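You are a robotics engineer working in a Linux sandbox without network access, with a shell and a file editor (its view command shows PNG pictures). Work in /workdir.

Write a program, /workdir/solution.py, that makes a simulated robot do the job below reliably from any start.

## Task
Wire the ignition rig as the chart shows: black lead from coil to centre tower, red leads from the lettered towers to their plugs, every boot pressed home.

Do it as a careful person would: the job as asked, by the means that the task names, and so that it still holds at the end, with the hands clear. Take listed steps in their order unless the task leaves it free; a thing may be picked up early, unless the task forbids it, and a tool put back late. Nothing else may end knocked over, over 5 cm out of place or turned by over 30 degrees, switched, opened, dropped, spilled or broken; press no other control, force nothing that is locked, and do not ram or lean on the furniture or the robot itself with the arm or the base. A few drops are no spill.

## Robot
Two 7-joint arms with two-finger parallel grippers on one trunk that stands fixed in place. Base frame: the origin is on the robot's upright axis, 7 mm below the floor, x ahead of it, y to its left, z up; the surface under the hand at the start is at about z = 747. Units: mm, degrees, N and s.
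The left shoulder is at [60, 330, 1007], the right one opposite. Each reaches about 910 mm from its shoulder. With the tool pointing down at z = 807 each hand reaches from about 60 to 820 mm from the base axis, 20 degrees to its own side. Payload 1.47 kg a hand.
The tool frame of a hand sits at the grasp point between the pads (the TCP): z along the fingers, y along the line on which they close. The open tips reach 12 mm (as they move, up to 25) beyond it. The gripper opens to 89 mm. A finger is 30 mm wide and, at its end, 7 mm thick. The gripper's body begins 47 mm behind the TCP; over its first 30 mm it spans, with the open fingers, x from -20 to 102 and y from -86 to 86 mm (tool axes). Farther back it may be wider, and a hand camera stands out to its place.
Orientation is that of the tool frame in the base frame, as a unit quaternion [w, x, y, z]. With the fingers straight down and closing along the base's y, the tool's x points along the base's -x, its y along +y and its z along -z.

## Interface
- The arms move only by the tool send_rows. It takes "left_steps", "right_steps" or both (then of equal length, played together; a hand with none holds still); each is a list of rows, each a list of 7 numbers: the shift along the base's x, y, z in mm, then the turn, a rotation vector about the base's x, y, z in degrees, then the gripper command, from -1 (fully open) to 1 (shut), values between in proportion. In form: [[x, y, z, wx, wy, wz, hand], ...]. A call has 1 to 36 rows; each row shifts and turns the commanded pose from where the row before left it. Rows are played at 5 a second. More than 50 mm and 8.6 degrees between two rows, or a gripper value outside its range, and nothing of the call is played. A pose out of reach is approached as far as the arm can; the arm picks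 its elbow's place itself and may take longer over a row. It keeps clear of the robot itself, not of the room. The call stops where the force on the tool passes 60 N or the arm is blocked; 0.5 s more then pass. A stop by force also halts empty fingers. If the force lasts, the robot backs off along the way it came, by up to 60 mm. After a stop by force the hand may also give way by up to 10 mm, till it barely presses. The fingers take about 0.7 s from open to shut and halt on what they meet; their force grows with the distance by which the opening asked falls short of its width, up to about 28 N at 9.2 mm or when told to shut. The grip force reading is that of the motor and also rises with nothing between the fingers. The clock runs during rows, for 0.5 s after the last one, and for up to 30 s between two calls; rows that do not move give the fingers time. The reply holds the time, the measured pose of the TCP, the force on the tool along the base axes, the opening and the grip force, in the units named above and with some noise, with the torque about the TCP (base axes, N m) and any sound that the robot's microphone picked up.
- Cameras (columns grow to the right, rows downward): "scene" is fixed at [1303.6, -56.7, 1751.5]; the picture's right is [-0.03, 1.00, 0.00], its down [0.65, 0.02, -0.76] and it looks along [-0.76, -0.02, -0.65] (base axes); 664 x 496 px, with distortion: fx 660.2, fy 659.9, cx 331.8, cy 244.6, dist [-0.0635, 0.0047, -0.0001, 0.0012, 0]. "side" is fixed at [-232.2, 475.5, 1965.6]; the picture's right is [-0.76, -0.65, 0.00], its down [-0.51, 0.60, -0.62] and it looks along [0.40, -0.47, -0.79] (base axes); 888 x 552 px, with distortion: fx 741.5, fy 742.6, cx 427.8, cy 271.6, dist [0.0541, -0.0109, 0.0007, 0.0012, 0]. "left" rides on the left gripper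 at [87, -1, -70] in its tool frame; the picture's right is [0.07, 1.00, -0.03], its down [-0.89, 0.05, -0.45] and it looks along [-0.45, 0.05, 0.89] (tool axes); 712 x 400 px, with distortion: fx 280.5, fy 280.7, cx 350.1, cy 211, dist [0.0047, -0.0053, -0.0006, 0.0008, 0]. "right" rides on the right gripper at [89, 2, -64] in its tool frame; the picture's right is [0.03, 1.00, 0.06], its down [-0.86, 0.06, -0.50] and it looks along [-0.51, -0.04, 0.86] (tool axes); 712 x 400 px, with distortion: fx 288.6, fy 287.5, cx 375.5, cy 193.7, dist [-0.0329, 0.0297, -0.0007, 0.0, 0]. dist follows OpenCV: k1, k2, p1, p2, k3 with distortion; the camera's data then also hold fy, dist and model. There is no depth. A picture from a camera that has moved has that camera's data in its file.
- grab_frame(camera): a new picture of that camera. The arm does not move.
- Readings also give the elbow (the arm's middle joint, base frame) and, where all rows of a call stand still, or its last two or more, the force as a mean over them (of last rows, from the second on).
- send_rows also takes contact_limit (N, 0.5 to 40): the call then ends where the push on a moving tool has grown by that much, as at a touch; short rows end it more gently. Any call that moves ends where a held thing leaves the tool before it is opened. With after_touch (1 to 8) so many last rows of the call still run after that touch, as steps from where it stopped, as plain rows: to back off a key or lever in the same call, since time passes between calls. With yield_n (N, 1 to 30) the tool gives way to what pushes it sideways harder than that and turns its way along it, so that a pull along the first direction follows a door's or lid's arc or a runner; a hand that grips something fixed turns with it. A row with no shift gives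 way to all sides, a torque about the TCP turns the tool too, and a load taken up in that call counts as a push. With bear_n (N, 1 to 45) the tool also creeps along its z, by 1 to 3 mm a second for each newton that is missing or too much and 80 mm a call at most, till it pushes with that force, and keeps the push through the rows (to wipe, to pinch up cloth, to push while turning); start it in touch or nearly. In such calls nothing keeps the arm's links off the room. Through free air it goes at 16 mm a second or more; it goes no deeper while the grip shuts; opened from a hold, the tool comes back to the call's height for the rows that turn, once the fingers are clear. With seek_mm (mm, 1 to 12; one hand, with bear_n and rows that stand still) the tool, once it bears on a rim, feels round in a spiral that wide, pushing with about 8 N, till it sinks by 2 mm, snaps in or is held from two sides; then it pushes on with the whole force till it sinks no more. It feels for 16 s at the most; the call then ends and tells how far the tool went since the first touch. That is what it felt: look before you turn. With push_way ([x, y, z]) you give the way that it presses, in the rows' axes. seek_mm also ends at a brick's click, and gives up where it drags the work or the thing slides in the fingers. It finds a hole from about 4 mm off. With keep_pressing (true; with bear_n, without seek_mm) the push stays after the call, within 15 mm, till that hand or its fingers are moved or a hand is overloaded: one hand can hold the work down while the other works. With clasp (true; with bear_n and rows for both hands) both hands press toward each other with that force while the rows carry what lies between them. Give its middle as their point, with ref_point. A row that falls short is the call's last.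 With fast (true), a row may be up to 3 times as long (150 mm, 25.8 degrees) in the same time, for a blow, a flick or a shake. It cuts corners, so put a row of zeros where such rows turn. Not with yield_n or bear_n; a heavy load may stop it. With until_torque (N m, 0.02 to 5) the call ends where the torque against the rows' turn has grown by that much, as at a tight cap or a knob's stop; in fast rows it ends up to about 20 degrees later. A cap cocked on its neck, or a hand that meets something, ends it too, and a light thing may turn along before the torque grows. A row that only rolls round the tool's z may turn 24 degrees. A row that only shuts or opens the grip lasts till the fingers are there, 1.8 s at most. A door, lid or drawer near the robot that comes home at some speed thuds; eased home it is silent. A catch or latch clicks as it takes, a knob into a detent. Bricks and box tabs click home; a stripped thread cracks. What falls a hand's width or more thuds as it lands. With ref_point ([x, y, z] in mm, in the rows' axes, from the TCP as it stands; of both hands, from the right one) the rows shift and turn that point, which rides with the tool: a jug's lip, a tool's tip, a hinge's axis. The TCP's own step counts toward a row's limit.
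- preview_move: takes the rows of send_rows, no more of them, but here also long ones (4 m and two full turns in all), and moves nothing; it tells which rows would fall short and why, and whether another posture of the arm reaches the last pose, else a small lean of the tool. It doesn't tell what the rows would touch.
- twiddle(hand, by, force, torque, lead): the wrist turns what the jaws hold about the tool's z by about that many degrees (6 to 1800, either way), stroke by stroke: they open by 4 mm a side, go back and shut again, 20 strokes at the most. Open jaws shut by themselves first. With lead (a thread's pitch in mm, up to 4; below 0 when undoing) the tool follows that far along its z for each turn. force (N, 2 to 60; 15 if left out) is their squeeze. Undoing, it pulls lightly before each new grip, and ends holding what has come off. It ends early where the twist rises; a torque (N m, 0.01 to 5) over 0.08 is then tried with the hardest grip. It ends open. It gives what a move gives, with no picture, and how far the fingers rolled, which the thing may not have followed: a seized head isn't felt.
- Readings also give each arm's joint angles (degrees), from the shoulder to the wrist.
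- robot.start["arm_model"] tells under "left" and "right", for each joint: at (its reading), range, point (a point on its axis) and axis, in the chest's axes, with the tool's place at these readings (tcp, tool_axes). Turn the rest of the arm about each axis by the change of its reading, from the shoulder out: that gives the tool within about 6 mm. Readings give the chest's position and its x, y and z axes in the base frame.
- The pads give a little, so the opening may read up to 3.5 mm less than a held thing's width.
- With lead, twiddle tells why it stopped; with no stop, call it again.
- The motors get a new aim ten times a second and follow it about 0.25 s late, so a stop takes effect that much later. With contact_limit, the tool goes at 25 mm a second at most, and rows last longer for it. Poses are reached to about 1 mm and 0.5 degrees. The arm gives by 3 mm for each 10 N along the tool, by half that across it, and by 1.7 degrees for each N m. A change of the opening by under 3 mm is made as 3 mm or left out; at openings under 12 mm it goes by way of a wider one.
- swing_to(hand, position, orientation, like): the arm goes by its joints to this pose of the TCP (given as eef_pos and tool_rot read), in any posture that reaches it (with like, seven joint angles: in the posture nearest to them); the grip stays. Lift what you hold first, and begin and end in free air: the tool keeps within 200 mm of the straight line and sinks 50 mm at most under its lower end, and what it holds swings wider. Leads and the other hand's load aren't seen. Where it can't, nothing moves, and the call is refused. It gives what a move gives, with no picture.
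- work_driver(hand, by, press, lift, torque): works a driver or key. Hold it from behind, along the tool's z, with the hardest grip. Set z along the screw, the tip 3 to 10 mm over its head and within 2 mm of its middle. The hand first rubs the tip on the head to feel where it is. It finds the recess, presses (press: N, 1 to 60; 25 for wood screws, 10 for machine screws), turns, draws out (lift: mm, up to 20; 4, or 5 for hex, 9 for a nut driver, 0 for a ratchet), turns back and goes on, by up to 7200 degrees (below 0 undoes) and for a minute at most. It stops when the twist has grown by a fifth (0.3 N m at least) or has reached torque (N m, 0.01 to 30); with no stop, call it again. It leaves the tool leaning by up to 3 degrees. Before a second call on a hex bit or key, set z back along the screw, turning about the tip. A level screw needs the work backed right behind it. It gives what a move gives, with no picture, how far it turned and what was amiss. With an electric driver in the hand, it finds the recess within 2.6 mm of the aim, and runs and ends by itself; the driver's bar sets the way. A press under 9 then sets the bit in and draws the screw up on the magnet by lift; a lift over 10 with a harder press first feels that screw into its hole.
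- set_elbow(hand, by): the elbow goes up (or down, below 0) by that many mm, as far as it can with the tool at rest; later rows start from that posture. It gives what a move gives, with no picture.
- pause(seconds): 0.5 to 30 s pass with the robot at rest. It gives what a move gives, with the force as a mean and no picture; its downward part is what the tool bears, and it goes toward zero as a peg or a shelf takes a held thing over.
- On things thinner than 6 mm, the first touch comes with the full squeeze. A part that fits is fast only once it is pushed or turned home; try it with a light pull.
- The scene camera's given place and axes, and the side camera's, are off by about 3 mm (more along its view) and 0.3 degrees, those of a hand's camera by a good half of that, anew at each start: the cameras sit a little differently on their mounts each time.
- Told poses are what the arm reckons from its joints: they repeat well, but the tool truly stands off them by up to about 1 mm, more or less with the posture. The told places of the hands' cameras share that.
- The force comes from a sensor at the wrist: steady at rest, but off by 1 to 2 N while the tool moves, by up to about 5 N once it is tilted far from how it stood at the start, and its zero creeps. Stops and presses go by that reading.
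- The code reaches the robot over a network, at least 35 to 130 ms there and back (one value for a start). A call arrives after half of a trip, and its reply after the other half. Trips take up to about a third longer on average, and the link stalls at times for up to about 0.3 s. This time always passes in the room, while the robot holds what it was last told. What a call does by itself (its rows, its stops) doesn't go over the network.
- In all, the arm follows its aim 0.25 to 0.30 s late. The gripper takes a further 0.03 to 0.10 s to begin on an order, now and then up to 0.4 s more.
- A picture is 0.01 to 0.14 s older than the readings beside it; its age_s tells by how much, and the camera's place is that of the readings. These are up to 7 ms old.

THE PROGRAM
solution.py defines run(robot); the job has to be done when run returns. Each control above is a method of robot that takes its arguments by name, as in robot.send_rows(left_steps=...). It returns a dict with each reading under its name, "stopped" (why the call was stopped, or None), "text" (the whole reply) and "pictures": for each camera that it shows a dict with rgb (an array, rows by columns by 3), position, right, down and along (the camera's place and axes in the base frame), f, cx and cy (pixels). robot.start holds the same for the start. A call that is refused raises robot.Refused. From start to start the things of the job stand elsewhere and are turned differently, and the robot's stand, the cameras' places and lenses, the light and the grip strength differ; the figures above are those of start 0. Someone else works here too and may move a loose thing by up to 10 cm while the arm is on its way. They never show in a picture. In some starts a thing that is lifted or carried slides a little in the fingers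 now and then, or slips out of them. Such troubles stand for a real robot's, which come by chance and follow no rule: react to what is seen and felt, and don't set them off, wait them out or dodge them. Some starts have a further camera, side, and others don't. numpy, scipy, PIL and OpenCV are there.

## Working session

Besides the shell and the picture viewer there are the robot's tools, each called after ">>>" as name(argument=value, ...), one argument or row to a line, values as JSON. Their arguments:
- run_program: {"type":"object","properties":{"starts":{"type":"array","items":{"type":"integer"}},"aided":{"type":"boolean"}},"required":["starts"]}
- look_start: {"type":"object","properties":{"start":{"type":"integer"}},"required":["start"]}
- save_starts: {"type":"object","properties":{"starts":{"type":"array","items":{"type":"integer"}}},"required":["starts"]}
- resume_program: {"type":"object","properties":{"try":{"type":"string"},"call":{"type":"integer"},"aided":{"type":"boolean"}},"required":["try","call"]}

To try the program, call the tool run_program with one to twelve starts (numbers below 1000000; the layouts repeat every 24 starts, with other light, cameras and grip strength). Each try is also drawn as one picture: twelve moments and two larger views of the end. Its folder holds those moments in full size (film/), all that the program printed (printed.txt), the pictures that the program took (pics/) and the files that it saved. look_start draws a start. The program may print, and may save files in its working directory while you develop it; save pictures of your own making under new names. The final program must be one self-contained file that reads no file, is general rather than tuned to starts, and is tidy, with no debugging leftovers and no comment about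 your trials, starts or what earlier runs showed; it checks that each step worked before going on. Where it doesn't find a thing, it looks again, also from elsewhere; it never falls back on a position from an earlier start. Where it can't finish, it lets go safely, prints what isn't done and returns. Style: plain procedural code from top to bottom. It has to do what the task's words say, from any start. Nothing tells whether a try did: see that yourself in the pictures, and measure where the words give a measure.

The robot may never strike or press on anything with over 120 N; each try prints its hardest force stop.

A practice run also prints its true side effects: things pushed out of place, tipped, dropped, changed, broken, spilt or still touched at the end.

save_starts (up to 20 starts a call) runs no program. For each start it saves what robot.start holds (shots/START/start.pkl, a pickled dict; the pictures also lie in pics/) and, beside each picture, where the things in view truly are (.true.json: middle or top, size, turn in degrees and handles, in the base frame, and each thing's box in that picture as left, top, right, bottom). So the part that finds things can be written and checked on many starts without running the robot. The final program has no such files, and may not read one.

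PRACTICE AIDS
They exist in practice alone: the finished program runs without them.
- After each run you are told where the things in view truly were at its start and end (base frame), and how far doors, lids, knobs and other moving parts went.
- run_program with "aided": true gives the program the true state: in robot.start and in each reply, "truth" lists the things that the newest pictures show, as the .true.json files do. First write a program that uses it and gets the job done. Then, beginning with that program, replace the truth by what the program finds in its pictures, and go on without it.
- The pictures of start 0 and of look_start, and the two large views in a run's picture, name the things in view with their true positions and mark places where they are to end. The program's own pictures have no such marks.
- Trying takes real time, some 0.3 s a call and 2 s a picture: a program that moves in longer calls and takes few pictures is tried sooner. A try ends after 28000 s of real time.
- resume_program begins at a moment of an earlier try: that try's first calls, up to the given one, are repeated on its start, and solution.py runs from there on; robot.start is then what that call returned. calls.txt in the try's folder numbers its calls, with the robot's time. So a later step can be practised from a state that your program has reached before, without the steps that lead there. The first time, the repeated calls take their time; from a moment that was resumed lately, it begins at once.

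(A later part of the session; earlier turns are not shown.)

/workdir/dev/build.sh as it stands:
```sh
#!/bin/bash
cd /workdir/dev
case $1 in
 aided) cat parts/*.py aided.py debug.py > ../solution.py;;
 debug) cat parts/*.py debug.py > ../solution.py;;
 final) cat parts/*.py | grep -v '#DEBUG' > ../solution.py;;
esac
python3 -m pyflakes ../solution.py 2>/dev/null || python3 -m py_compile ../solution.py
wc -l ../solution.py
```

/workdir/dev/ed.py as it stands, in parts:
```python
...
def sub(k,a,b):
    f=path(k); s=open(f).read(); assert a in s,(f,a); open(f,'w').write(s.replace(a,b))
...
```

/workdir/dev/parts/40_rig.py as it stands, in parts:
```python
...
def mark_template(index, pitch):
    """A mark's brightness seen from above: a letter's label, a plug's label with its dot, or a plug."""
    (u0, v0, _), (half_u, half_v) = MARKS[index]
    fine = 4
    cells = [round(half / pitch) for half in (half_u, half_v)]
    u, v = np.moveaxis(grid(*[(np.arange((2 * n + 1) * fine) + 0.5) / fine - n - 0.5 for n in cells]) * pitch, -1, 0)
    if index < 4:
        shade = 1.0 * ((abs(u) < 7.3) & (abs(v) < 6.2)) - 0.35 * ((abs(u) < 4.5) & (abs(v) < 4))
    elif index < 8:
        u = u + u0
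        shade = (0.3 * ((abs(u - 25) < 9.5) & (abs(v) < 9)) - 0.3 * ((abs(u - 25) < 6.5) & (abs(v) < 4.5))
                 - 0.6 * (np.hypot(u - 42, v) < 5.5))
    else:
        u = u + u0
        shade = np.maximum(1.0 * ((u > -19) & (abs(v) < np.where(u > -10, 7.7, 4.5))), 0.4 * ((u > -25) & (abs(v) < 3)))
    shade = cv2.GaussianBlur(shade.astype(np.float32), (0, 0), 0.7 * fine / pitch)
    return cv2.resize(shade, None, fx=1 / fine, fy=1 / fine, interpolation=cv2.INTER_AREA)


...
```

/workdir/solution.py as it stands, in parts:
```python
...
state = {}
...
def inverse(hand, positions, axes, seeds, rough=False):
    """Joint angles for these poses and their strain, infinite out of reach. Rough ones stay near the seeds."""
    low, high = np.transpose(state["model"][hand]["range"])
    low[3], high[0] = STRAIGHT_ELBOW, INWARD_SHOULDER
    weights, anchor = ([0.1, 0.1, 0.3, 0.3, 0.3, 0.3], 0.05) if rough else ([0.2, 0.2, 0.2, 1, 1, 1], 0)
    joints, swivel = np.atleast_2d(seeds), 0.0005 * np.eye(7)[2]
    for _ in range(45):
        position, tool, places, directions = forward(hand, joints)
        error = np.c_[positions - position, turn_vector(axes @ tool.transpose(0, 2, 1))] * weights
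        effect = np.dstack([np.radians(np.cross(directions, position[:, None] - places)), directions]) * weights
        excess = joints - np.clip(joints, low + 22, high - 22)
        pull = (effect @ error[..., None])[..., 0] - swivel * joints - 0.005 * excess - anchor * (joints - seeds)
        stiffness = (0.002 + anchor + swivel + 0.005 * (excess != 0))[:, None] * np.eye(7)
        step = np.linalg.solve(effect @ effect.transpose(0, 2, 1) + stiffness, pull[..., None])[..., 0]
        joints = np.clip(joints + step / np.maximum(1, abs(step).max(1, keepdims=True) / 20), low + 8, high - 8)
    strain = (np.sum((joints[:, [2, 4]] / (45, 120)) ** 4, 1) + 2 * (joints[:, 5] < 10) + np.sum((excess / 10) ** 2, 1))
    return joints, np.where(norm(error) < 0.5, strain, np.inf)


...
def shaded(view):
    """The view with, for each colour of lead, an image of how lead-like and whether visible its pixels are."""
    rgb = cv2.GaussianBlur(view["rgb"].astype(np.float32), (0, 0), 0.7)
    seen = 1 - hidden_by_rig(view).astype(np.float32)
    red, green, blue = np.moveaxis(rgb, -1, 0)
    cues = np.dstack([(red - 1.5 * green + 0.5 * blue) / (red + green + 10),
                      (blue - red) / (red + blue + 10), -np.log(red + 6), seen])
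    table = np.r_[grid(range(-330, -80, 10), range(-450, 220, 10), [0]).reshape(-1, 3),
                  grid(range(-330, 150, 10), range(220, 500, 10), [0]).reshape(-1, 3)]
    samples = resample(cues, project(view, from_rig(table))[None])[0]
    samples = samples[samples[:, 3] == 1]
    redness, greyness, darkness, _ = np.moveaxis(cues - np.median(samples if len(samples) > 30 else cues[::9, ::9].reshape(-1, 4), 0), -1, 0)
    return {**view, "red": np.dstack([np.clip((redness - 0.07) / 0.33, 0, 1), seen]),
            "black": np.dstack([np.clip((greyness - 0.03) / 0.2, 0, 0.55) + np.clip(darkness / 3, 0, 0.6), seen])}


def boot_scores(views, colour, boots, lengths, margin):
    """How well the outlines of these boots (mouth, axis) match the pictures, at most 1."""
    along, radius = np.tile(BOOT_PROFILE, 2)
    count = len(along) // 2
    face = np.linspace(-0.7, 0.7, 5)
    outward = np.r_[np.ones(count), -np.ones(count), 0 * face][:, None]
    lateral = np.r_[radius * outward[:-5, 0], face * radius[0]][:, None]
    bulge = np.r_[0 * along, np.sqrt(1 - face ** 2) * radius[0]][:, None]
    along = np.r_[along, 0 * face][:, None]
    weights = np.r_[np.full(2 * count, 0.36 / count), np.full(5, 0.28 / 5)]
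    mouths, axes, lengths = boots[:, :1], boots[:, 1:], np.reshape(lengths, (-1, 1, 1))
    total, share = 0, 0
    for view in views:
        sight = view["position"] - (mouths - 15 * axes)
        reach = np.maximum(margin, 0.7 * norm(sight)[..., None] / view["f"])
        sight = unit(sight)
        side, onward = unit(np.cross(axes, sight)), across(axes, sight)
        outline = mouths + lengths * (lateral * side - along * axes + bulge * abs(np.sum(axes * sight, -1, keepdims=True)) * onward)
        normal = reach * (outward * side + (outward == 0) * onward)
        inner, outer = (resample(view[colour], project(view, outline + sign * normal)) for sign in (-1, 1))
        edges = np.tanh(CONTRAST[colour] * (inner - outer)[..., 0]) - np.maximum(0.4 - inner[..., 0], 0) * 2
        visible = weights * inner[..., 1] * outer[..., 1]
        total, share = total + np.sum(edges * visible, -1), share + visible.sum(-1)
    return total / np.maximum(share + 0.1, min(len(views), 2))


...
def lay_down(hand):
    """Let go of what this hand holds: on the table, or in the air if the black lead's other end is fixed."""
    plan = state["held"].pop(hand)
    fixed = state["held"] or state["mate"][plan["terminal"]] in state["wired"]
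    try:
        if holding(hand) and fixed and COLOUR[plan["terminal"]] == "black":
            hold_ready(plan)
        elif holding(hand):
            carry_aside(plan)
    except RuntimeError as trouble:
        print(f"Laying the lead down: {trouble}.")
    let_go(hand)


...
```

```bash
cd /workdir/dev; cat parts/60_plan.py; cat ed.py; cat debug.py; cat pr.sh
```

```text
# ---------------------------------------------------------------- choosing grips

def seat_of(terminal):
    """The boot (mouth, axis) as it sits when pressed home on this terminal."""
    axis = rig_direction(0) if terminal.isdigit() else -UP
    return np.array([from_rig(TERMINALS[terminal]) + SEAT_DEPTH * axis, axis])


def arch(terminal):
    """Balls round the finished lead that rises from this terminal, taken as a smooth bow."""
    (start, start_axis), (end, end_axis) = seat_of(terminal), seat_of(state["mate"][terminal])
    rise, fall = (125, 125) if COLOUR[terminal] == "black" else (180, 270)
    t = np.linspace(0, 1, 30)[:, None]
    points = ((1 - t) ** 2 * ((1 + 2 * t) * (start - BOOT_LENGTH * start_axis) - 3 * t * rise * start_axis)
              + t ** 2 * ((3 - 2 * t) * (end - BOOT_LENGTH * end_axis) - 3 * (1 - t) * fall * end_axis))
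    return np.c_[points, 5 + rise / 2 * t * (1 - t)]


def obstacles(hand, arches=True):
    """Balls round what this hand must not touch."""
    shoulder = state["chest"] + state["model"][hand]["point"][0]
    parts = [rig_balls(), arm_balls(OTHER[hand]) + (0, 0, 0, 10), rod(shoulder - 270 * UP, shoulder, 95)]
    for name in state["wired"]:
        mouth, axis = seat_of(name)
        parts += [rod(mouth - 7 * axis, mouth - 32 * axis, 9.5), rod(mouth - 40 * axis, mouth - 92 * axis, 5)]
        if arches and name in ("coil", *CAP_LABELS) and state["mate"][name] in state["wired"]:
            parts.append(arch(name))
    return np.vstack(parts)


def holding_pose(boot, sides, lean):
    """Tool poses that hold a boot, coming from these sides, with this angle between fingers and boot."""
    (mouth, axis), cos, sin = boot, np.cos(np.radians(lean)), np.sin(np.radians(lean))
    x, z = axis * sin - sides * cos, axis * cos + sides * sin
    corner = mouth - axis * (30 * sin + 1) + 7 * sides
    return corner + 15 * x - 25 * z, np.stack([x, np.cross(z, x), z], -1)


def run_up(terminal, sides):
    """Where the straight way to a terminal begins, from the seat; without a terminal, the way to a boot."""
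    if terminal is None:
        return -35 * sides
    length = 50 if terminal.isdigit() else 80 if terminal in CAP_LABELS else 0
    return -(SEAT_DEPTH + 24) * seat_of(terminal)[1] - length * sides


def holds(hand, boot, lean, loose, terminal=None):
    """The ways to hold a boot at this lean: their sides, joint angles and costs."""
    first = across(-UP if abs(boot[1][2]) < 0.99 else rig_direction(0), boot[1])
    rolls = np.arange(-180, 180, 7.5)
    sides = turn(rolls[:, None] * boot[1]) @ first
    positions, axes = holding_pose(boot, sides, lean)
    opening, solid = 22 if terminal else TAKE_OPENING, obstacles(hand, arches=not terminal)
    floor = table_clearance(hand, opening, positions, axes)
    gap = np.minimum(*[clearance(hand, opening, positions - back * axes[..., 2], axes, solid) for back in (0, 25)])
    soft = clearance(hand, opening, positions, axes, loose)
    costs = (np.maximum(12 - gap, 0) / 6) ** 2 + np.maximum(1 - floor, 0) + np.maximum(2 - soft, 0) / 2
    costs += 0 if terminal else (rolls / 50) ** 2
    free = np.flatnonzero((gap > -3) & (floor > -5))
    index, joints, strain = postures(hand, positions[free], axes[free])
    index = free[index]
    strain += inverse(hand, (positions + run_up(terminal, sides))[index], axes[index], joints)[1] / 4
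    links = forward(hand, joints)[2][:, 3:5]
    links = np.concatenate([links, links.mean(1, keepdims=True)], 1)
    room = np.minimum(links[..., 2] - state["rig"][2], np.min(norm(links[:, :, None] - solid[:, :3]) - solid[:, 3], -1))
    good = (room.min(1) > 75) & np.isfinite(strain)
    return sides[index][good], joints[good], (costs[index] + strain)[good]


def swept_angle(hand, starts, ends):
    """How far the tool turns on the way from each of these postures to each of those."""
    way = np.linspace(*np.broadcast_arrays(starts[:, None], ends[None]), 7)
    axes = forward(hand, way.reshape(-1, 7))[1].reshape(way.shape[:3] + (9,))
    return np.degrees(np.arccos(np.clip((np.sum(axes[1:] * axes[:-1], -1) - 1) / 2, -1, 1))).sum(0)


def plan_grips(hands, boot, terminal, loose, extra=0.0, beyond=0):
    """Ways to take this boot, either direct to the terminal or only to lay it aside, each with its cost.

    With beyond, the "boot" is a piece of cable that far from the lead's end.
    """
    plans, loose = [], apart_from(loose, boot, beyond)
    extra += 9 * sum(norm(boot[0] - tried) < 15 for tried in state["tried"])
    liked = -UP if terminal.isdigit() else rig_direction(APPROACH[terminal])
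    leans = {85: 0, 70: 1, 55: 4} if terminal.isdigit() or beyond else {45: 0, 55: 0.5, 68: 2, 85: 99}
    for hand, lean in itertools.product(hands, leans):
        sides, joints, costs = holds(hand, boot, lean, loose)
        if not len(costs):
            continue
        plan = {"hand": hand, "lean": lean, "boot": boot, "terminal": terminal, "loose": loose, "beyond": beyond}
        places, headings, detours = resting_places(plan)
        rest = holding_pose((places[detours.argmin()], headings[detours.argmin()]), -UP, lean)
        aside = costs + (angle(sides, -UP) / 30) ** 2 + np.minimum(inverse(hand, *rest, joints)[1], 12) + extra + 15
        i = aside.argmin()
        plans.append({**plan, "cost": aside[i], "side": sides[i], "joints": joints[i], "direct": False})
        if beyond:
            continue
        end_sides, end_joints, end_costs = holds(hand, seat_of(terminal), lean, loose[:0], terminal)
        if len(end_costs):
            total = (costs[:, None] + end_costs + (angle(end_sides, liked) / 30) ** 2 + leans[lean] + extra
                     + (swept_angle(hand, joints, end_joints) / 130) ** 2)
            i, j = np.unravel_index(total.argmin(), total.shape)
            plans.append({**plan, "cost": total[i, j], "side": sides[i], "joints": joints[i], "direct": True,
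                          "end side": end_sides[j], "end joints": end_joints[j]})
    return plans


def cheapest(plans):
    require(plans, "no lead for it is in sight and in reach")
    return min(plans, key=lambda plan: plan["cost"])


def plan_drags(way, length, terminal, loose):
    """Ways to move a boot that is unseen or hard to reach by its cable, which ends this far along the way."""
    u, _, z = to_rig(way).T
    beyond = length + BOOT_LENGTH - TRACE_STEP * np.arange(len(way))
    handy = np.flatnonzero((u > TABLE_EDGE + 12) & (u < -85) & (z > -10) & (z < 110) & (beyond > 65) & (beyond < 320))
    plans = []
    for index in handy[handy >= 3][::-4][:4]:
        place = np.maximum(way[index] - 4 * UP, (-np.inf, -np.inf, state["rig"][2] + 8))
        piece = np.array([place, unit(way[index] - way[index - 3])])
        plans += plan_grips(HANDS, piece, terminal, loose, 2 + beyond[index] / 60, beyond[index])
    return plans


def resting_places(plan):
    """Places and headings at which the held part of a lead could lie, and how unhandy each of them is."""
    mate = state["mate"][plan["terminal"]]
    if mate.isdigit() and mate in state["wired"]:
        radii, bends = grid(range(90, 250, 8), np.radians(range(70, 125, 5))).reshape(-1, 2).T
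        headings = np.c_[-np.cos(bends), np.sin(bends), 0 * bends]
        straights = RED_CABLE + BOOT_LENGTH - 10 - plan["beyond"] - radii * bends
        places = (TERMINALS[mate] - 35 * AHEAD + radii[:, None] * np.c_[-np.sin(bends), 1 - np.cos(bends), 0 * bends]
                  + straights[:, None] * headings)
        places, headings = places[straights > -30], headings[straights > -30]
    else:
        black = COLOUR[mate] == "black"
        spots = range(240, 340, 15) if black else range(-330 if mate in state["wired"] else -440, -240, 15)
        ends = grid(range(-290, -130, 10), spots, [0]).reshape(-1, 3)
        headings = np.tile(LEFTWARD if black else -LEFTWARD, (len(ends), 1))
        places = ends - plan["beyond"] * headings
    u, v, _ = (places + plan["beyond"] * headings).T
    astray = abs(u - np.clip(u, TABLE_EDGE + 40 + plan["beyond"] / 2, np.where(v > 260, -70, -120)))
    places = from_rig(places * (1, 1, 0) + 9 * UP)
    return places, headings @ turn(state["rig"][3] * UP).T, astray + norm(places - plan["boot"][0]) / 12


def resting_pose(plan):
    """The tool pose that lays the held lead down nearby, with its boot clear of the other leads."""
    places, headings, detours = resting_places(plan)
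    bodies = places[:, None] + (plan["beyond"] - np.arange(0, 61, 10))[:, None] * headings[:, None]
    room = np.minimum(cKDTree(plan["loose"][:, :2]).query(bodies[..., :2])[0].min(1), 40)
    positions, axes = holding_pose((places, headings), -UP, plan["lean"])
    strain = inverse(plan["hand"], positions, axes, np.tile(plan["joints"], (len(axes), 1)))[1]
    best = np.argmin(detours - room + 3 * np.minimum(strain, 100))
    return positions[best], axes[best]


import glob
def path(k): return (glob.glob(f'/workdir/dev/parts/{k}_*.py') or ['/workdir/dev/'+str(k)])[0]
def sub(k,a,b):
    f=path(k); s=open(f).read(); assert a in s,(f,a); open(f,'w').write(s.replace(a,b))
def between(k,a,b,new):
    f=path(k); s=open(f).read(); i=s.index(a); j=s.index(b,i) if b else len(s); open(f,'w').write(s[:i]+new+s[j:])

# ---------------------------------------------------------------- development only
import pickle, traceback, time
np.set_printoptions(precision=1, suppress=True, linewidth=220)
LOG = {"views": [], "calls": [], "notes": []}
def log(control, arguments, reply):
    hand = arguments.get("hand") or ("left" if "left_steps" in arguments else "right")
    rows = arguments.get(hand + "_steps")
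    what = np.sum(rows, 0)[:6] if rows else np.array(arguments.get("like", []))
    LOG["calls"].append(f"{len(LOG['calls']) + len(LOG['views']) + 3} t={reply['clock']} {control} {hand} {what} "
                        f"{ {k: v for k, v in arguments.items() if k in ('contact_limit', 'bear_n', 'seek_mm')} } -> {reply[hand + '_eef_pos']} F{reply[hand + '_force']} "
                        f"w{reply[hand + '_grip_width']} q{np.array(reply[hand + '_joint angles']).astype(int)} {reply['stopped'] or ''} {reply.get('heard', '')}")
    if reply.get("heard") not in (None, "snap") or (reply["stopped"] and "contact_limit" not in arguments):
        print(" !!", LOG["calls"][-1].split()[0], control, hand, (reply["stopped"] or "")[:70], reply.get("heard", ""), end="")
def log_view(view, reply):
    view["index"] = len(LOG["views"])
    view["call"] = len(LOG["calls"]) + len(LOG["views"]) + 3
    view["truth"] = reply.get("truth")
    view["tool"] = tool_pose(view["hand"])
    view["reading"] = {k: v for k, v in state["reading"].items() if k.startswith(("left", "right"))}
    view["width"] = reading(view["hand"], "grip_width")
    view["where"] = "/".join(f.name for f in traceback.extract_stack()[-5:-2])
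    view["wired"] = list(state["wired"])
    LOG["views"].append({**view, "rgb": None, "hidden": cv2.imencode(".png", view["hidden"])[1]})
def truth_leads(views):
    leads = []
    for view in views:
        things = view["truth"] or []
        for t in things:
            if "corners" in t and "lead" in t["name"]:
                ends = np.unique(np.array(t["corners"]), axis=0)
                for b in things:
                    if "boot" in b["name"] and b["name"][:3] == t["name"][:3]:
                        c = np.array(b["centre"]); d = norm(ends - c)
                        if abs(d.min() - b["size"][2] * 0.455) < 2:
                            a = unit(c - ends[d.argmin()])
                            leads.append((t["name"][:3], np.array([c + a * b["size"][2] / 2, a]), np.array(t["corners"])))
    out = []
    for l in leads[::-1]:
        if all(norm(l[1][0] - o[1][0]) > 6 for o in out):
            out.append(l)
    return out
def nearest_truth(point, n=1):
    return min(truth_leads(LOG["views"][-n:]), key=lambda l: norm(l[1][0] - point), default=None)
def say(*a):
    print("", *a, end="")
def note(kind, *data):
    LOG["notes"].append((kind, len(LOG["views"]), *data))
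    n = len(LOG["calls"]) + len(LOG["views"]) + 2
    if kind == "rig":
        say("rig", data[0].astype(int), round(float(data[1]), 2), data[2])
    elif kind == "chart":
        say("chart", data[0], int(data[1].min()))
    elif kind == "boots" and data[0] == "black":
        say("bl", *[f"{s:.2f}" for s in data[2][:3]])
    elif kind == "pairs":
        anchors, costs, boots = data
        for name, c, e in zip(anchors, costs, linear_sum_assignment(np.c_[costs, np.full((4, 4), 35.)[:len(costs)]])[1]):
            l = nearest_truth(boots[e][0], 6) if e < len(boots) else None
            wrong = l and norm(l[2] - seat_of(name)[0] + 43 * seat_of(name)[1]).min() > 15
            if e >= len(boots) or wrong or c[e] > 18:
                say(f"{name}>" + (f"{c[e]:.0f}" if e < len(boots) else "none") + ("WRONG" if wrong else ""))
    elif kind == "plan":
        p = data[0]
        say(f"\n{n}", p["terminal"], p["hand"][0] + str(p["lean"]), f"c{p['cost']:.0f}", "" if p["direct"] else f"ASIDE{p['beyond']}", to_rig(p["boot"][0]).astype(int))
    elif kind == "close":
        prior, boots, lengths, scores, same, best = data
        l = nearest_truth(boots[best][0])
        say(f"s{scores[best]:.2f}", f"m{norm(boots[best][0] - prior[0]):.0f}", f"e{norm(boots[best][0] - l[1][0]):.0f}" if l else "")
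    elif kind == "held":
        p, R = tool_pose(data[0]); l = nearest_truth(p + R @ data[1])
        text = f"w{data[3]:.0f}"
        if l:
            a = l[1][1] @ R; e = (l[1][0] - p) @ R - data[1]; s, c = np.sin(np.radians(data[2])), np.cos(np.radians(data[2]))
            text += f"({e[0] * s + e[2] * c:.0f},{e[2] * s - e[0] * c:.0f},{np.degrees(np.arctan2(a[0], a[2])) - data[2]:.0f})"
        f = norm(reading(data[0], "force"))
        say(text + (f"F{f:.0f}" if f > 4 else ""))
    elif kind == "short":
        say(f"sh{data[0]:.0f}")
    elif kind == "depth":
        say(f"d{data[2]:.0f}"); LOG["push"] = 0
    elif kind == "push":
        LOG["push"] = max(LOG["push"], data[1])
    elif kind == "relaxed":
        say(f"{LOG['push']:.0f}N@{data[0]:.0f}", data[2].replace("snap", "!"))
    elif kind == "seated" and data[1] < 0.65:
        say("seated", data[0], f"{data[1]:.2f}")
plain_run = run
def run(robot):
    try:
        plain_run(robot)
    except Exception:
        print(traceback.format_exc())
    print("END clock", state["reading"]["clock"], "cpu", round(time.process_time()), "wired", list(state["wired"]))
    LOG["state"] = {k: v for k, v in state.items() if k in ("rig", "mount", "model", "chest", "camera", "wired", "mate")}
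    pickle.dump(LOG, open("log.pkl", "wb"))
    open("moves.txt", "w").write("\n".join(LOG["calls"]))
    print(" " * 3000)
#!/bin/bash
for d in /workdir/runs/$1*; do echo -n "== ${d##*/}"; grep -v '^ *$' $d/printed.txt | grep -v '\^\^\|robot_link\|self._answer\|plain_run' | sed 's/  */ /g; s/\[ /[/g; s/-0\b/0/g; s/File "solution.py", //; s/ wired \[.*//' | if [ "$2" = all ]; then cat; else grep -Ev '^[0-9]+ [a-zA-Z0-9]+ [lr][0-9]+ c[0-9]+ \[[-0-9 ]*\] s0.[789][0-9] m[0-9] (e[0-3] )?sh-?[0-2]( w[12][0-9](\([-0-9,]*\))?| d([5-9]|1[0-3])| [12]?[0-9]N@-?[0-3] !| bl 0.[789][0-9]( -?0.[0-9]+)*)* *$'; fi | cut -c1-${3:-330}; done
```

```bash
cd /workdir/dev; cp -r parts parts_022; python3 - <<'E'
from ed import *
sub(30,'''    strain = (np.sum((joints[:, [2, 4]] / (45, 120)) ** 4, 1) + 2 * (joints[:, 5] < 10) + np.sum((excess / 10) ** 2, 1))''',
'''    strain = np.sum((joints[:, [2, 4]] / (45, 120)) ** 4, 1) + 2 * (joints[:, 5] < 10) + np.sum((excess / 10) ** 2, 1)''')
sub(50,'''    redness, greyness, darkness, _ = np.moveaxis(cues - np.median(samples if len(samples) > 30 else cues[::9, ::9].reshape(-1, 4), 0), -1, 0)
''','''    background = np.median(samples if len(samples) > 30 else cues[::9, ::9].reshape(-1, 4), 0)
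    redness, greyness, darkness, _ = np.moveaxis(cues - background, -1, 0)
''')
sub(50,'''        outline = mouths + lengths * (lateral * side - along * axes + bulge * abs(np.sum(axes * sight, -1, keepdims=True)) * onward)
''','''        facing = abs(np.sum(axes * sight, -1, keepdims=True))
        outline = mouths + lengths * (lateral * side - along * axes + bulge * facing * onward)
''')
sub(80,'''        except RuntimeError as trouble:
            print(f"Looking again''','''        except (RuntimeError, state["robot"].Refused) as trouble:
            print(f"Looking again''')
sub(80,'''    except RuntimeError as trouble:
        print(f"Withdrawing''','''    except (RuntimeError, state["robot"].Refused) as trouble:
        print(f"Withdrawing''')
sub(80,'''    except RuntimeError as trouble:
        print(f"Giving up''','''    except (RuntimeError, robot.Refused) as trouble:
        print(f"Giving up''')
sub(70,'''    except RuntimeError as trouble:
        print(f"Laying''','''    except (RuntimeError, state["robot"].Refused) as trouble:
        print(f"Laying''')
E
./build.sh final; awk 'length>120{print FILENAME": "FNR": "length}' ../solution.py; grep -n 'debug\|DEBUG\|traceback\|note(\|log(' ../solution.py
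python3 - <<'E'
import ast,re,collections
s=open('/workdir/solution.py').read(); t=ast.parse(s)
names=[]
for n in t.body:
    if isinstance(n,ast.FunctionDef): names.append(n.name)
    elif isinstance(n,ast.Assign):
        for x in ast.walk(n.targets[0]):
            if isinstance(x,ast.Name): names.append(x.id)
    elif isinstance(n,(ast.Import,ast.ImportFrom)): names+= [a.asname or a.name for a in n.names]
loads=collections.Counter(x.id for x in ast.walk(t) if isinstance(x,ast.Name) and isinstance(x.ctx,ast.Load))
print('unused',[n for n in names if not loads[n]])
import builtins
for f in [n for n in t.body if isinstance(n,ast.FunctionDef)]:
    st={x.id for x in ast.walk(f) if isinstance(x,ast.Name) and isinstance(x.ctx,ast.Store)}|{a.arg for a in ast.walk(f) if isinstance(a,ast.arg)}|{x.name for x in ast.walk(f) if isinstance(x,ast.FunctionDef) and x is not f}
    ld={x.id for x in ast.walk(f) if isinstance(x,ast.Name) and isinstance(x.ctx,ast.Load)}
    u=st-ld-{'_'}; und=ld-st-set(names)-set(dir(builtins)); sh=st&set(names)
    if u or und or sh: print(f.name,'unused',u,'undefined',und,'shadow',sh)
print(re.findall(r'\n{4,}',s), [m.start() for m in re.finditer(r'[^\n]\n\n?(def |# ---)',s) if not s[:m.start()+1].rsplit('\n',1)[-1].startswith('# ---')])
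E
```

```text
1336 ../solution.py
544:                      (blue - red) / (red + blue + 10), -np.log(red + 6), seen])
unused ['run']
mark_template unused {'v0'} undefined set() shadow set()
lay_down unused set() undefined {'trouble'} shadow set()
persist unused set() undefined {'trouble'} shadow set()
withdraw unused set() undefined {'trouble'} shadow set()
run unused set() undefined {'trouble'} shadow set()
[] []
```

```bash
cd /workdir/dev; python3 - <<'E'
from ed import *
sub(40,"(u0, v0, _), (half_u","(u0, _, _), (half_u")
E
./build.sh final; python3 -c "
for s in (4803,4805,4808,4809,4810,4811,4814,4817,4818,4819): print(s,s%24)"
```

```text
1336 ../solution.py
4803 3
4805 5
4808 8
4809 9
4810 10
4811 11
4814 14
4817 17
4818 18
4819 19
```

>>> run_program(
  starts=[4803,4805,4808,4809,4810,4811,4814,4817,4818,4819],
)

```text
start 4803: the program ran to its end; ended at 905 s after 612 calls; force stops 0; side effects: none; picture: runs/023_start4803/film.png
truly, at the start (base frame, mm): black ignition lead middle [467.0, 42.0, 747.0]; black lead boot middle [513.0, 186.0, 751.0], turned -18.0 degrees; black lead boot middle [412.0, -98.0, 751.0], turned -23.0 degrees; red ignition lead middle [243.0, -155.0, 746.0]; red lead boot middle [283.0, 96.0, 751.0], turned -20.0 degrees; red lead boot middle [219.0, -409.0, 751.0], turned -10.0 degrees; red ignition lead middle [309.0, -34.0, 746.0]; red lead boot middle [336.0, 220.0, 751.0], turned -3.0 degrees; red lead boot middle [291.0, -289.0, 751.0], turned 2.0 degrees; red ignition lead middle [383.0, -24.0, 746.0]; red lead boot middle [421.0, 227.0, 751.0], turned -3.0 degrees; red lead boot middle [316.0, -271.0, 751.0], turned -14.0 degrees; red ignition lead middle [449.0, -126.0, 749.0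]; red lead boot middle [418.0, 125.0, 758.0], turned 14.0 degrees; red lead boot middle [417.0, -376.0, 751.0], turned -16.0 degrees
truly, at the end (base frame, mm): black ignition lead middle [565.0, 10.0, 958.0]; black lead boot middle [561.0, 74.0, 877.0], turned -55.0 degrees; black lead boot middle [550.0, -50.0, 885.0], turned -97.0 degrees; red ignition lead middle [456.0, -195.0, 888.0]; red lead boot middle [571.0, -78.0, 874.0], turned 83.0 degrees; red lead boot middle [489.0, -335.0, 793.0], turned 80.0 degrees; red ignition lead middle [473.0, -145.0, 872.0]; red lead boot middle [577.0, -28.0, 873.0], turned -5.0 degrees; red lead boot middle [494.0, -281.0, 792.0], turned 84.0 degrees; red ignition lead middle [424.0, -144.0, 871.0]; red lead boot middle [523.0, -72.0, 873.0], turned 0.0 degrees; red lead boot middle [499.0, -226.0, 792.0], turned 88.0 degrees; red ignition lead middle [441.0, -106.0, 901.0]; red lead boot middle [528.0, -23.0, 873.0], turned -22.0 degrees; red lead boot middle [504.0, -172.0, 792.0], turned 86.0 degrees
Looking again: the lead has to be laid aside first.
Every boot is home.

start 4805: the program ran to its end; ended at 820 s after 551 calls; force stops 0; side effects: none; picture: runs/023_start4805/film.png
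truly, at the start (base frame, mm): black ignition lead middle [508.0, 123.0, 741.0]; black lead boot middle [496.0, 274.0, 745.0], turned 14.0 degrees; black lead boot middle [522.0, -28.0, 745.0], turned 12.0 degrees; red ignition lead middle [337.0, -9.0, 740.0]; red lead boot middle [357.0, 248.0, 745.0], turned -7.0 degrees; red lead boot middle [335.0, -266.0, 745.0], turned 5.0 degrees; red ignition lead middle [403.0, -202.0, 740.0]; red lead boot middle [392.0, 53.0, 745.0], turned 10.0 degrees; red lead boot middle [361.0, -454.0, 745.0], turned -12.0 degrees; red ignition lead middle [447.0, -46.0, 740.0]; red lead boot middle [387.0, 202.0, 745.0], turned 9.0 degrees; red lead boot middle [463.0, -300.0, 745.0], turned -4.0 degrees; red ignition lead middle [490.0, -97.0, 740.0]; red lead boot middle [448.0, 156.0, 745.0], turned 9.0 degrees; red lead boot middle [524.0, -352.0, 745.0], turned 8.0 degrees
truly, at the end (base frame, mm): black ignition lead middle [620.0, 69.0, 956.0]; black lead boot middle [607.0, 134.0, 874.0], turned -40.0 degrees; black lead boot middle [619.0, 9.0, 882.0], turned -142.0 degrees; red ignition lead middle [548.0, -148.0, 885.0]; red lead boot middle [643.0, -15.0, 870.0], turned 93.0 degrees; red lead boot middle [606.0, -282.0, 787.0], turned 83.0 degrees; red ignition lead middle [555.0, -99.0, 873.0]; red lead boot middle [640.0, 36.0, 869.0], turned 0.0 degrees; red lead boot middle [602.0, -228.0, 786.0], turned 93.0 degrees; red ignition lead middle [521.0, -67.0, 897.0]; red lead boot middle [591.0, 31.0, 869.0], turned -22.0 degrees; red lead boot middle [592.0, -119.0, 786.0], turned 96.0 degrees; red ignition lead middle [507.0, -106.0, 866.0]; red lead boot middle [596.0, -18.0, 869.0], turned -1.0 degrees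; red lead boot middle [597.0, -174.0, 786.0], turned 99.0 degrees
Every boot is home.

start 4808: the program ran to its end; ended at 891 s after 604 calls; force stops 0; side effects: none; picture: runs/023_start4808/film.png
truly, at the start (base frame, mm): black ignition lead middle [573.0, 55.0, 747.0]; black lead boot middle [550.0, 204.0, 751.0], turned -1.0 degrees; black lead boot middle [599.0, -94.0, 751.0], turned 9.0 degrees; red ignition lead middle [416.0, -162.0, 747.0]; red lead boot middle [380.0, 92.0, 751.0], turned 8.0 degrees; red lead boot middle [447.0, -416.0, 751.0], turned 8.0 degrees; red ignition lead middle [544.0, 73.0, 747.0]; red lead boot middle [503.0, 326.0, 751.0], turned 9.0 degrees; red lead boot middle [581.0, -181.0, 751.0], turned 9.0 degrees; red ignition lead middle [461.0, -5.0, 747.0]; red lead boot middle [404.0, 244.0, 751.0], turned 16.0 degrees; red lead boot middle [472.0, -259.0, 751.0], turned -5.0 degrees; red ignition lead middle [505.0, -7.0, 747.0]; red lead boot middle [488.0, 248.0, 751.0], turned -1.0 degrees; red lead boot middle [551.0, -259.0, 751.0], turned 16.0 degrees
truly, at the end (base frame, mm): black ignition lead middle [670.0, 99.0, 960.0]; black lead boot middle [654.0, 162.0, 879.0], turned -41.0 degrees; black lead boot middle [664.0, 38.0, 887.0], turned -76.0 degrees; red ignition lead middle [594.0, -120.0, 889.0]; red lead boot middle [689.0, 14.0, 875.0], turned 91.0 degrees; red lead boot middle [651.0, -253.0, 793.0], turned 86.0 degrees; red ignition lead middle [559.0, -31.0, 896.0]; red lead boot middle [637.0, 61.0, 874.0], turned -17.0 degrees; red lead boot middle [638.0, -89.0, 792.0], turned 95.0 degrees; red ignition lead middle [561.0, -77.0, 894.0]; red lead boot middle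 [641.0, 11.0, 874.0], turned 33.0 degrees; red lead boot middle [642.0, -144.0, 792.0], turned 94.0 degrees; red ignition lead middle [601.0, -67.0, 866.0]; red lead boot middle [686.0, 65.0, 875.0], turned 9.0 degrees; red lead boot middle [646.0, -199.0, 792.0], turned 97.0 degrees
Every boot is home.

start 4809: the program ran to its end; ended at 810 s after 559 calls; force stops 0; side effects: none; picture: runs/023_start4809/film.png
truly, at the start (base frame, mm): black ignition lead middle [504.0, 66.0, 737.0]; black lead boot middle [491.0, 216.0, 740.0], turned -2.0 degrees; black lead boot middle [527.0, -83.0, 740.0], turned 10.0 degrees; red ignition lead middle [342.0, -3.0, 736.0]; red lead boot middle [363.0, 252.0, 740.0], turned -7.0 degrees; red lead boot middle [333.0, -259.0, 740.0], turned 1.0 degrees; red ignition lead middle [481.0, 71.0, 741.0]; red lead boot middle [523.0, 319.0, 740.0], turned -2.0 degrees; red lead boot middle [370.0, -154.0, 742.0], turned -45.0 degrees; red ignition lead middle [418.0, -51.0, 736.0]; red lead boot middle [394.0, 203.0, 740.0], turned 12.0 degrees; red lead boot middle [412.0, -306.0, 740.0], turned -2.0 degrees; red ignition lead middle [453.0, 54.0, 736.0]; red lead boot middle [448.0, 310.0, 740.0], turned 1.0 degrees; red lead boot middle [453.0, -202.0, 740.0], turned 1.0 degrees
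truly, at the end (base frame, mm): black ignition lead middle [635.0, 114.0, 949.0]; black lead boot middle [630.0, 178.0, 867.0], turned -41.0 degrees; black lead boot middle [625.0, 53.0, 875.0], turned -92.0 degrees; red ignition lead middle [536.0, -95.0, 879.0]; red lead boot middle [647.0, 26.0, 864.0], turned 81.0 degrees; red lead boot middle [576.0, -234.0, 783.0], turned 80.0 degrees; red ignition lead middle [512.0, 1.0, 886.0]; red lead boot middle [601.0, 79.0, 863.0], turned -10.0 degrees; red lead boot middle [584.0, -70.0, 782.0], turned 84.0 degrees; red ignition lead middle [549.0, -44.0, 867.0]; red lead boot middle [650.0, 77.0, 863.0], turned -4.0 degrees; red lead boot middle [579.0, -180.0, 782.0], turned 87.0 degrees; red ignition lead middle [507.0, -47.0, 879.0]; red lead boot middle [599.0, 30.0, 863.0], turned 28.0 degrees; red lead boot middle [582.0, -125.0, 782.0], turned 88.0 degrees
Every boot is home.

start 4810: the program ran to its end; ended at 824 s after 542 calls; force stops 0; side effects: none; picture: runs/023_start4810/film.png
truly, at the start (base frame, mm): black ignition lead middle [466.0, 172.0, 751.0]; black lead boot middle [413.0, 305.0, 755.0], turned 44.0 degrees; black lead boot middle [480.0, 23.0, 755.0], turned 6.0 degrees; red ignition lead middle [292.0, -160.0, 751.0]; red lead boot middle [288.0, 95.0, 755.0], turned 6.0 degrees; red lead boot middle [312.0, -414.0, 755.0], turned 14.0 degrees; red ignition lead middle [316.0, -8.0, 751.0]; red lead boot middle [279.0, 245.0, 755.0], turned 7.0 degrees; red lead boot middle [348.0, -262.0, 755.0], turned 8.0 degrees; red ignition lead middle [379.0, -93.0, 751.0]; red lead boot middle [311.0, 145.0, 755.0], turned 15.0 degrees; red lead boot middle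 [396.0, -343.0, 755.0], turned 2.0 degrees; red ignition lead middle [412.0, 16.0, 751.0]; red lead boot middle [345.0, 257.0, 755.0], turned 25.0 degrees; red lead boot middle [408.0, -236.0, 755.0], turned -8.0 degrees
truly, at the end (base frame, mm): black ignition lead middle [567.0, 107.0, 961.0]; black lead boot middle [552.0, 171.0, 881.0], turned -35.0 degrees; black lead boot middle [566.0, 46.0, 889.0], turned -140.0 degrees; red ignition lead middle [503.0, -114.0, 895.0]; red lead boot middle [592.0, 24.0, 878.0], turned 90.0 degrees; red lead boot middle [565.0, -244.0, 798.0], turned 84.0 degrees; red ignition lead middle [511.0, -61.0, 876.0]; red lead boot middle [587.0, 74.0, 877.0], turned -3.0 degrees; red lead boot middle [559.0, -190.0, 796.0], turned 95.0 degrees; red ignition lead middle [477.0, -30.0, 907.0]; red lead boot middle [538.0, 68.0, 877.0], turned -24.0 degrees; red lead boot middle [546.0, -81.0, 796.0], turned 98.0 degrees; red ignition lead middle [470.0, -69.0, 863.0]; red lead boot middle [544.0, 19.0, 877.0], turned 30.0 degrees; red lead boot middle [552.0, -136.0, 796.0], turned 101.0 degrees
Every boot is home.

start 4811: the program ran to its end; ended at 664 s after 444 calls; force stops 0; side effects: none; picture: runs/023_start4811/film.png
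truly, at the start (base frame, mm): black ignition lead middle [506.0, 136.0, 757.0]; black lead boot middle [530.0, 285.0, 758.0], turned -8.0 degrees; black lead boot middle [458.0, -5.0, 760.0], turned -30.0 degrees; red ignition lead middle [284.0, -64.0, 754.0]; red lead boot middle [301.0, 182.0, 758.0], turned -26.0 degrees; red lead boot middle [350.0, -309.0, 758.0], turned 22.0 degrees; red ignition lead middle [393.0, 95.0, 754.0]; red lead boot middle [421.0, 351.0, 758.0], turned -7.0 degrees; red lead boot middle [359.0, -160.0, 758.0], turned -7.0 degrees; red ignition lead middle [406.0, -184.0, 755.0]; red lead boot middle [364.0, 69.0, 760.0], turned 7.0 degrees; red lead boot middle [451.0, -435.0, 758.0], turned 21.0 degrees; red ignition lead middle [491.0, 2.0, 754.0]; red lead boot middle [465.0, 258.0, 758.0], turned 5.0 degrees; red lead boot middle [512.0, -254.0, 758.0], turned 5.0 degrees
truly, at the end (base frame, mm): black ignition lead middle [604.0, 114.0, 970.0]; black lead boot middle [594.0, 176.0, 887.0], turned -43.0 degrees; black lead boot middle [598.0, 51.0, 895.0], turned -109.0 degrees; red ignition lead middle [429.0, 88.0, 771.0]; red lead boot middle [337.0, 318.0, 762.0], turned 21.0 degrees; red lead boot middle [566.0, -75.0, 799.0], turned 95.0 degrees; red ignition lead middle [431.0, -22.0, 764.0]; red lead boot middle [400.0, 224.0, 759.0], turned -4.0 degrees; red lead boot middle [570.0, -185.0, 799.0], turned 94.0 degrees; red ignition lead middle [437.0, -179.0, 764.0]; red lead boot middle [409.0, 75.0, 765.0], turned 7.0 degrees; red lead boot middle [432.0, -435.0, 759.0], turned 172.0 degrees; red ignition lead middle [443.0, 31.0, 764.0]; red lead boot middle [467.0, 271.0, 759.0], turned -23.0 degrees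; red lead boot middle [568.0, -130.0, 799.0], turned 94.0 degrees
Looking again: the lead has to be laid aside first.
Looking again: no lead for it is in sight and in reach.
Looking again: no lead for it is in sight and in reach.
Looking again: no lead for it is in sight and in reach.
Looking again: no lead for it is in sight and in reach.
Looking again: no lead for it is in sight and in reach.
Looking again: no lead for it is in sight and in reach.
Giving up: no attempt worked.
Not done: 4, C, B, D, A.

start 4814: the program ran to its end; ended at 814 s after 556 calls; force stops 0; side effects: none; picture: runs/023_start4814/film.png
truly, at the start (base frame, mm): black ignition lead middle [483.0, 74.0, 753.0]; black lead boot middle [507.0, 221.0, 752.0], turned -9.0 degrees; black lead boot middle [436.0, -67.0, 752.0], turned 161.0 degrees; red ignition lead middle [359.0, 64.0, 751.0]; red lead boot middle [369.0, 318.0, 752.0], turned 1.0 degrees; red lead boot middle [312.0, -185.0, 752.0], turned -16.0 degrees; red ignition lead middle [361.0, -10.0, 749.0]; red lead boot middle [339.0, 244.0, 752.0], turned 4.0 degrees; red lead boot middle [378.0, -264.0, 752.0], turned 4.0 degrees; red ignition lead middle [485.0, 68.0, 749.0]; red lead boot middle [471.0, 322.0, 752.0], turned 3.0 degrees; red lead boot middle [494.0, -187.0, 752.0], turned 3.0 degrees; red ignition lead middle [461.0, -11.0, 749.0]; red lead boot middle [414.0, 234.0, 752.0], turned -157.0 degrees; red lead boot middle [435.0, -260.0, 754.0], turned -16.0 degrees
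truly, at the end (base frame, mm): black ignition lead middle [635.0, 95.0, 958.0]; black lead boot middle [624.0, 158.0, 878.0], turned -1.0 degrees; black lead boot middle [624.0, 33.0, 886.0], turned -149.0 degrees; red ignition lead middle [542.0, -119.0, 889.0]; red lead boot middle [647.0, 8.0, 875.0], turned 91.0 degrees; red lead boot middle [589.0, -256.0, 795.0], turned 85.0 degrees; red ignition lead middle [554.0, -69.0, 883.0]; red lead boot middle [648.0, 58.0, 874.0], turned 0.0 degrees; red lead boot middle [589.0, -201.0, 794.0], turned 88.0 degrees; red ignition lead middle [513.0, -25.0, 897.0]; red lead boot middle [599.0, 58.0, 874.0], turned -23.0 degrees; red lead boot middle [590.0, -91.0, 794.0], turned 89.0 degrees; red ignition lead middle [512.0, -81.0, 895.0]; red lead boot middle [599.0, 9.0, 874.0], turned -18.0 degrees; red lead boot middle [589.0, -146.0, 794.0], turned 90.0 degrees
Every boot is home.

start 4817: the program ran to its end; ended at 858 s after 584 calls; force stops 0; side effects: none; picture: runs/023_start4817/film.png
truly, at the start (base frame, mm): black ignition lead middle [441.0, -4.0, 750.0]; black lead boot middle [402.0, 142.0, 752.0], turned 8.0 degrees; black lead boot middle [450.0, -155.0, 751.0], turned -1.0 degrees; red ignition lead middle [308.0, -9.0, 750.0]; red lead boot middle [283.0, 240.0, 751.0], turned 15.0 degrees; red lead boot middle [254.0, -256.0, 751.0], turned -20.0 degrees; red ignition lead middle [331.0, -10.0, 746.0]; red lead boot middle [344.0, 245.0, 751.0], turned -13.0 degrees; red lead boot middle [331.0, -267.0, 751.0], turned -1.0 degrees; red ignition lead middle [362.0, -94.0, 746.0]; red lead boot middle [355.0, 163.0, 751.0], turned 1.0 degrees; red lead boot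 middle [363.0, -351.0, 751.0], turned 1.0 degrees; red ignition lead middle [430.0, -22.0, 746.0]; red lead boot middle [412.0, 233.0, 751.0], turned 10.0 degrees; red lead boot middle [461.0, -276.0, 751.0], turned 18.0 degrees; wiring chart middle [782.0, -206.0, 869.0], turned -76.0 degrees
truly, at the end (base frame, mm): black ignition lead middle [558.0, 105.0, 962.0]; black lead boot middle [546.0, 168.0, 879.0], turned -42.0 degrees; black lead boot middle [548.0, 43.0, 888.0], turned -99.0 degrees; red ignition lead middle [477.0, -59.0, 882.0]; red lead boot middle [571.0, 69.0, 875.0], turned -5.0 degrees; red lead boot middle [511.0, -191.0, 792.0], turned 88.0 degrees; red ignition lead middle [459.0, -100.0, 878.0]; red lead boot middle [571.0, 18.0, 875.0], turned 128.0 degrees; red lead boot middle [511.0, -245.0, 792.0], turned -94.0 degrees; red ignition lead middle [435.0, -62.0, 890.0]; red lead boot middle [522.0, 19.0, 875.0], turned 63.0 degrees; red lead boot middle [510.0, -137.0, 791.0], turned -94.0 degrees; red ignition lead middle [436.0, -18.0, 895.0]; red lead boot middle [522.0, 69.0, 875.0], turned -29.0 degrees; red lead boot middle [510.0, -81.0, 792.0], turned 91.0 degrees
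Looking again: the right arm was stopped: stopped (right hand): the held thing left the tool; the commanded pose is now the measured one.
Every boot is home.

start 4818: the program ran to its end; ended at 906 s after 615 calls; force stops 0; side effects: none; picture: runs/023_start4818/film.png
truly, at the start (base frame, mm): black ignition lead middle [602.0, 35.0, 746.0]; black lead boot middle [589.0, 184.0, 748.0], turned -8.0 degrees; black lead boot middle [604.0, -114.0, 746.0], turned 1.0 degrees; red ignition lead middle [439.0, -37.0, 742.0]; red lead boot middle [467.0, 214.0, 746.0], turned -4.0 degrees; red lead boot middle [359.0, -275.0, 746.0], turned -28.0 degrees; red ignition lead middle [555.0, 18.0, 748.0]; red lead boot middle [512.0, 268.0, 746.0], turned -169.0 degrees; red lead boot middle [631.0, -223.0, 754.0], turned 21.0 degrees; red ignition lead middle [548.0, -173.0, 742.0]; red lead boot middle [485.0, 73.0, 746.0], turned 17.0 degrees; red lead boot middle [586.0, -424.0, 746.0], turned 5.0 degrees; red ignition lead middle [568.0, -18.0, 745.0]; red lead boot middle [607.0, 233.0, 746.0], turned -8.0 degrees; red lead boot middle [504.0, -263.0, 747.0], turned 169.0 degrees
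truly, at the end (base frame, mm): black ignition lead middle [714.0, 99.0, 950.0]; black lead boot middle [708.0, 165.0, 871.0], turned -52.0 degrees; black lead boot middle [698.0, 40.0, 878.0], turned -103.0 degrees; red ignition lead middle [608.0, -106.0, 883.0]; red lead boot middle [720.0, 13.0, 867.0], turned 87.0 degrees; red lead boot middle [642.0, -246.0, 789.0], turned 81.0 degrees; red ignition lead middle [580.0, -13.0, 888.0]; red lead boot middle [675.0, 66.0, 867.0], turned -165.0 degrees; red lead boot middle [656.0, -82.0, 788.0], turned 82.0 degrees; red ignition lead middle [624.0, -55.0, 864.0]; red lead boot middle [724.0, 63.0, 867.0], turned -7.0 degrees; red lead boot middle [647.0, -191.0, 788.0], turned 86.0 degrees; red ignition lead middle [584.0, -55.0, 854.0]; red lead boot middle [671.0, 17.0, 867.0], turned 84.0 degrees; red lead boot middle [651.0, -137.0, 788.0], turned -97.0 degrees
Every boot is home.

start 4819: the program ran to its end; ended at 914 s after 593 calls; force stops 0; side effects: none; picture: runs/023_start4819/film.png
truly, at the start (base frame, mm): black ignition lead middle [500.0, 205.0, 739.0]; black lead boot middle [527.0, 347.0, 743.0], turned -29.0 degrees; black lead boot middle [512.0, 55.0, 743.0], turned 10.0 degrees; red ignition lead middle [312.0, -1.0, 738.0]; red lead boot middle [338.0, 254.0, 743.0], turned -6.0 degrees; red lead boot middle [281.0, -255.0, 743.0], turned -6.0 degrees; red ignition lead middle [388.0, 141.0, 741.0]; red lead boot middle [430.0, 393.0, 743.0], turned -8.0 degrees; red lead boot middle [323.0, -106.0, 743.0], turned -18.0 degrees; red ignition lead middle [387.0, 27.0, 738.0]; red lead boot middle [371.0, 277.0, 743.0], turned 24.0 degrees; red lead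 boot middle [344.0, -223.0, 743.0], turned -13.0 degrees; red ignition lead middle [448.0, -76.0, 738.0]; red lead boot middle [463.0, 180.0, 743.0], turned -1.0 degrees; red lead boot middle [420.0, -330.0, 743.0], turned -6.0 degrees
truly, at the end (base frame, mm): black ignition lead middle [631.0, 131.0, 950.0]; black lead boot middle [629.0, 195.0, 869.0], turned -45.0 degrees; black lead boot middle [615.0, 70.0, 877.0], turned -63.0 degrees; red ignition lead middle [516.0, -72.0, 880.0]; red lead boot middle [635.0, 42.0, 866.0], turned 81.0 degrees; red lead boot middle [547.0, -213.0, 785.0], turned 79.0 degrees; red ignition lead middle [534.0, -21.0, 864.0]; red lead boot middle [642.0, 93.0, 865.0], turned -1.0 degrees; red lead boot middle [553.0, -158.0, 784.0], turned 86.0 degrees; red ignition lead middle [484.0, -20.0, 870.0]; red lead boot middle [587.0, 49.0, 865.0], turned 8.0 degrees; red lead boot middle [560.0, -104.0, 784.0], turned 87.0 degrees; red ignition lead middle [499.0, 23.0, 886.0]; red lead boot middle [593.0, 98.0, 865.0], turned -27.0 degrees; red lead boot middle [566.0, -50.0, 784.0], turned 86.0 degrees
Looking again: the lead has to be laid aside first.
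Every boot is home.
```

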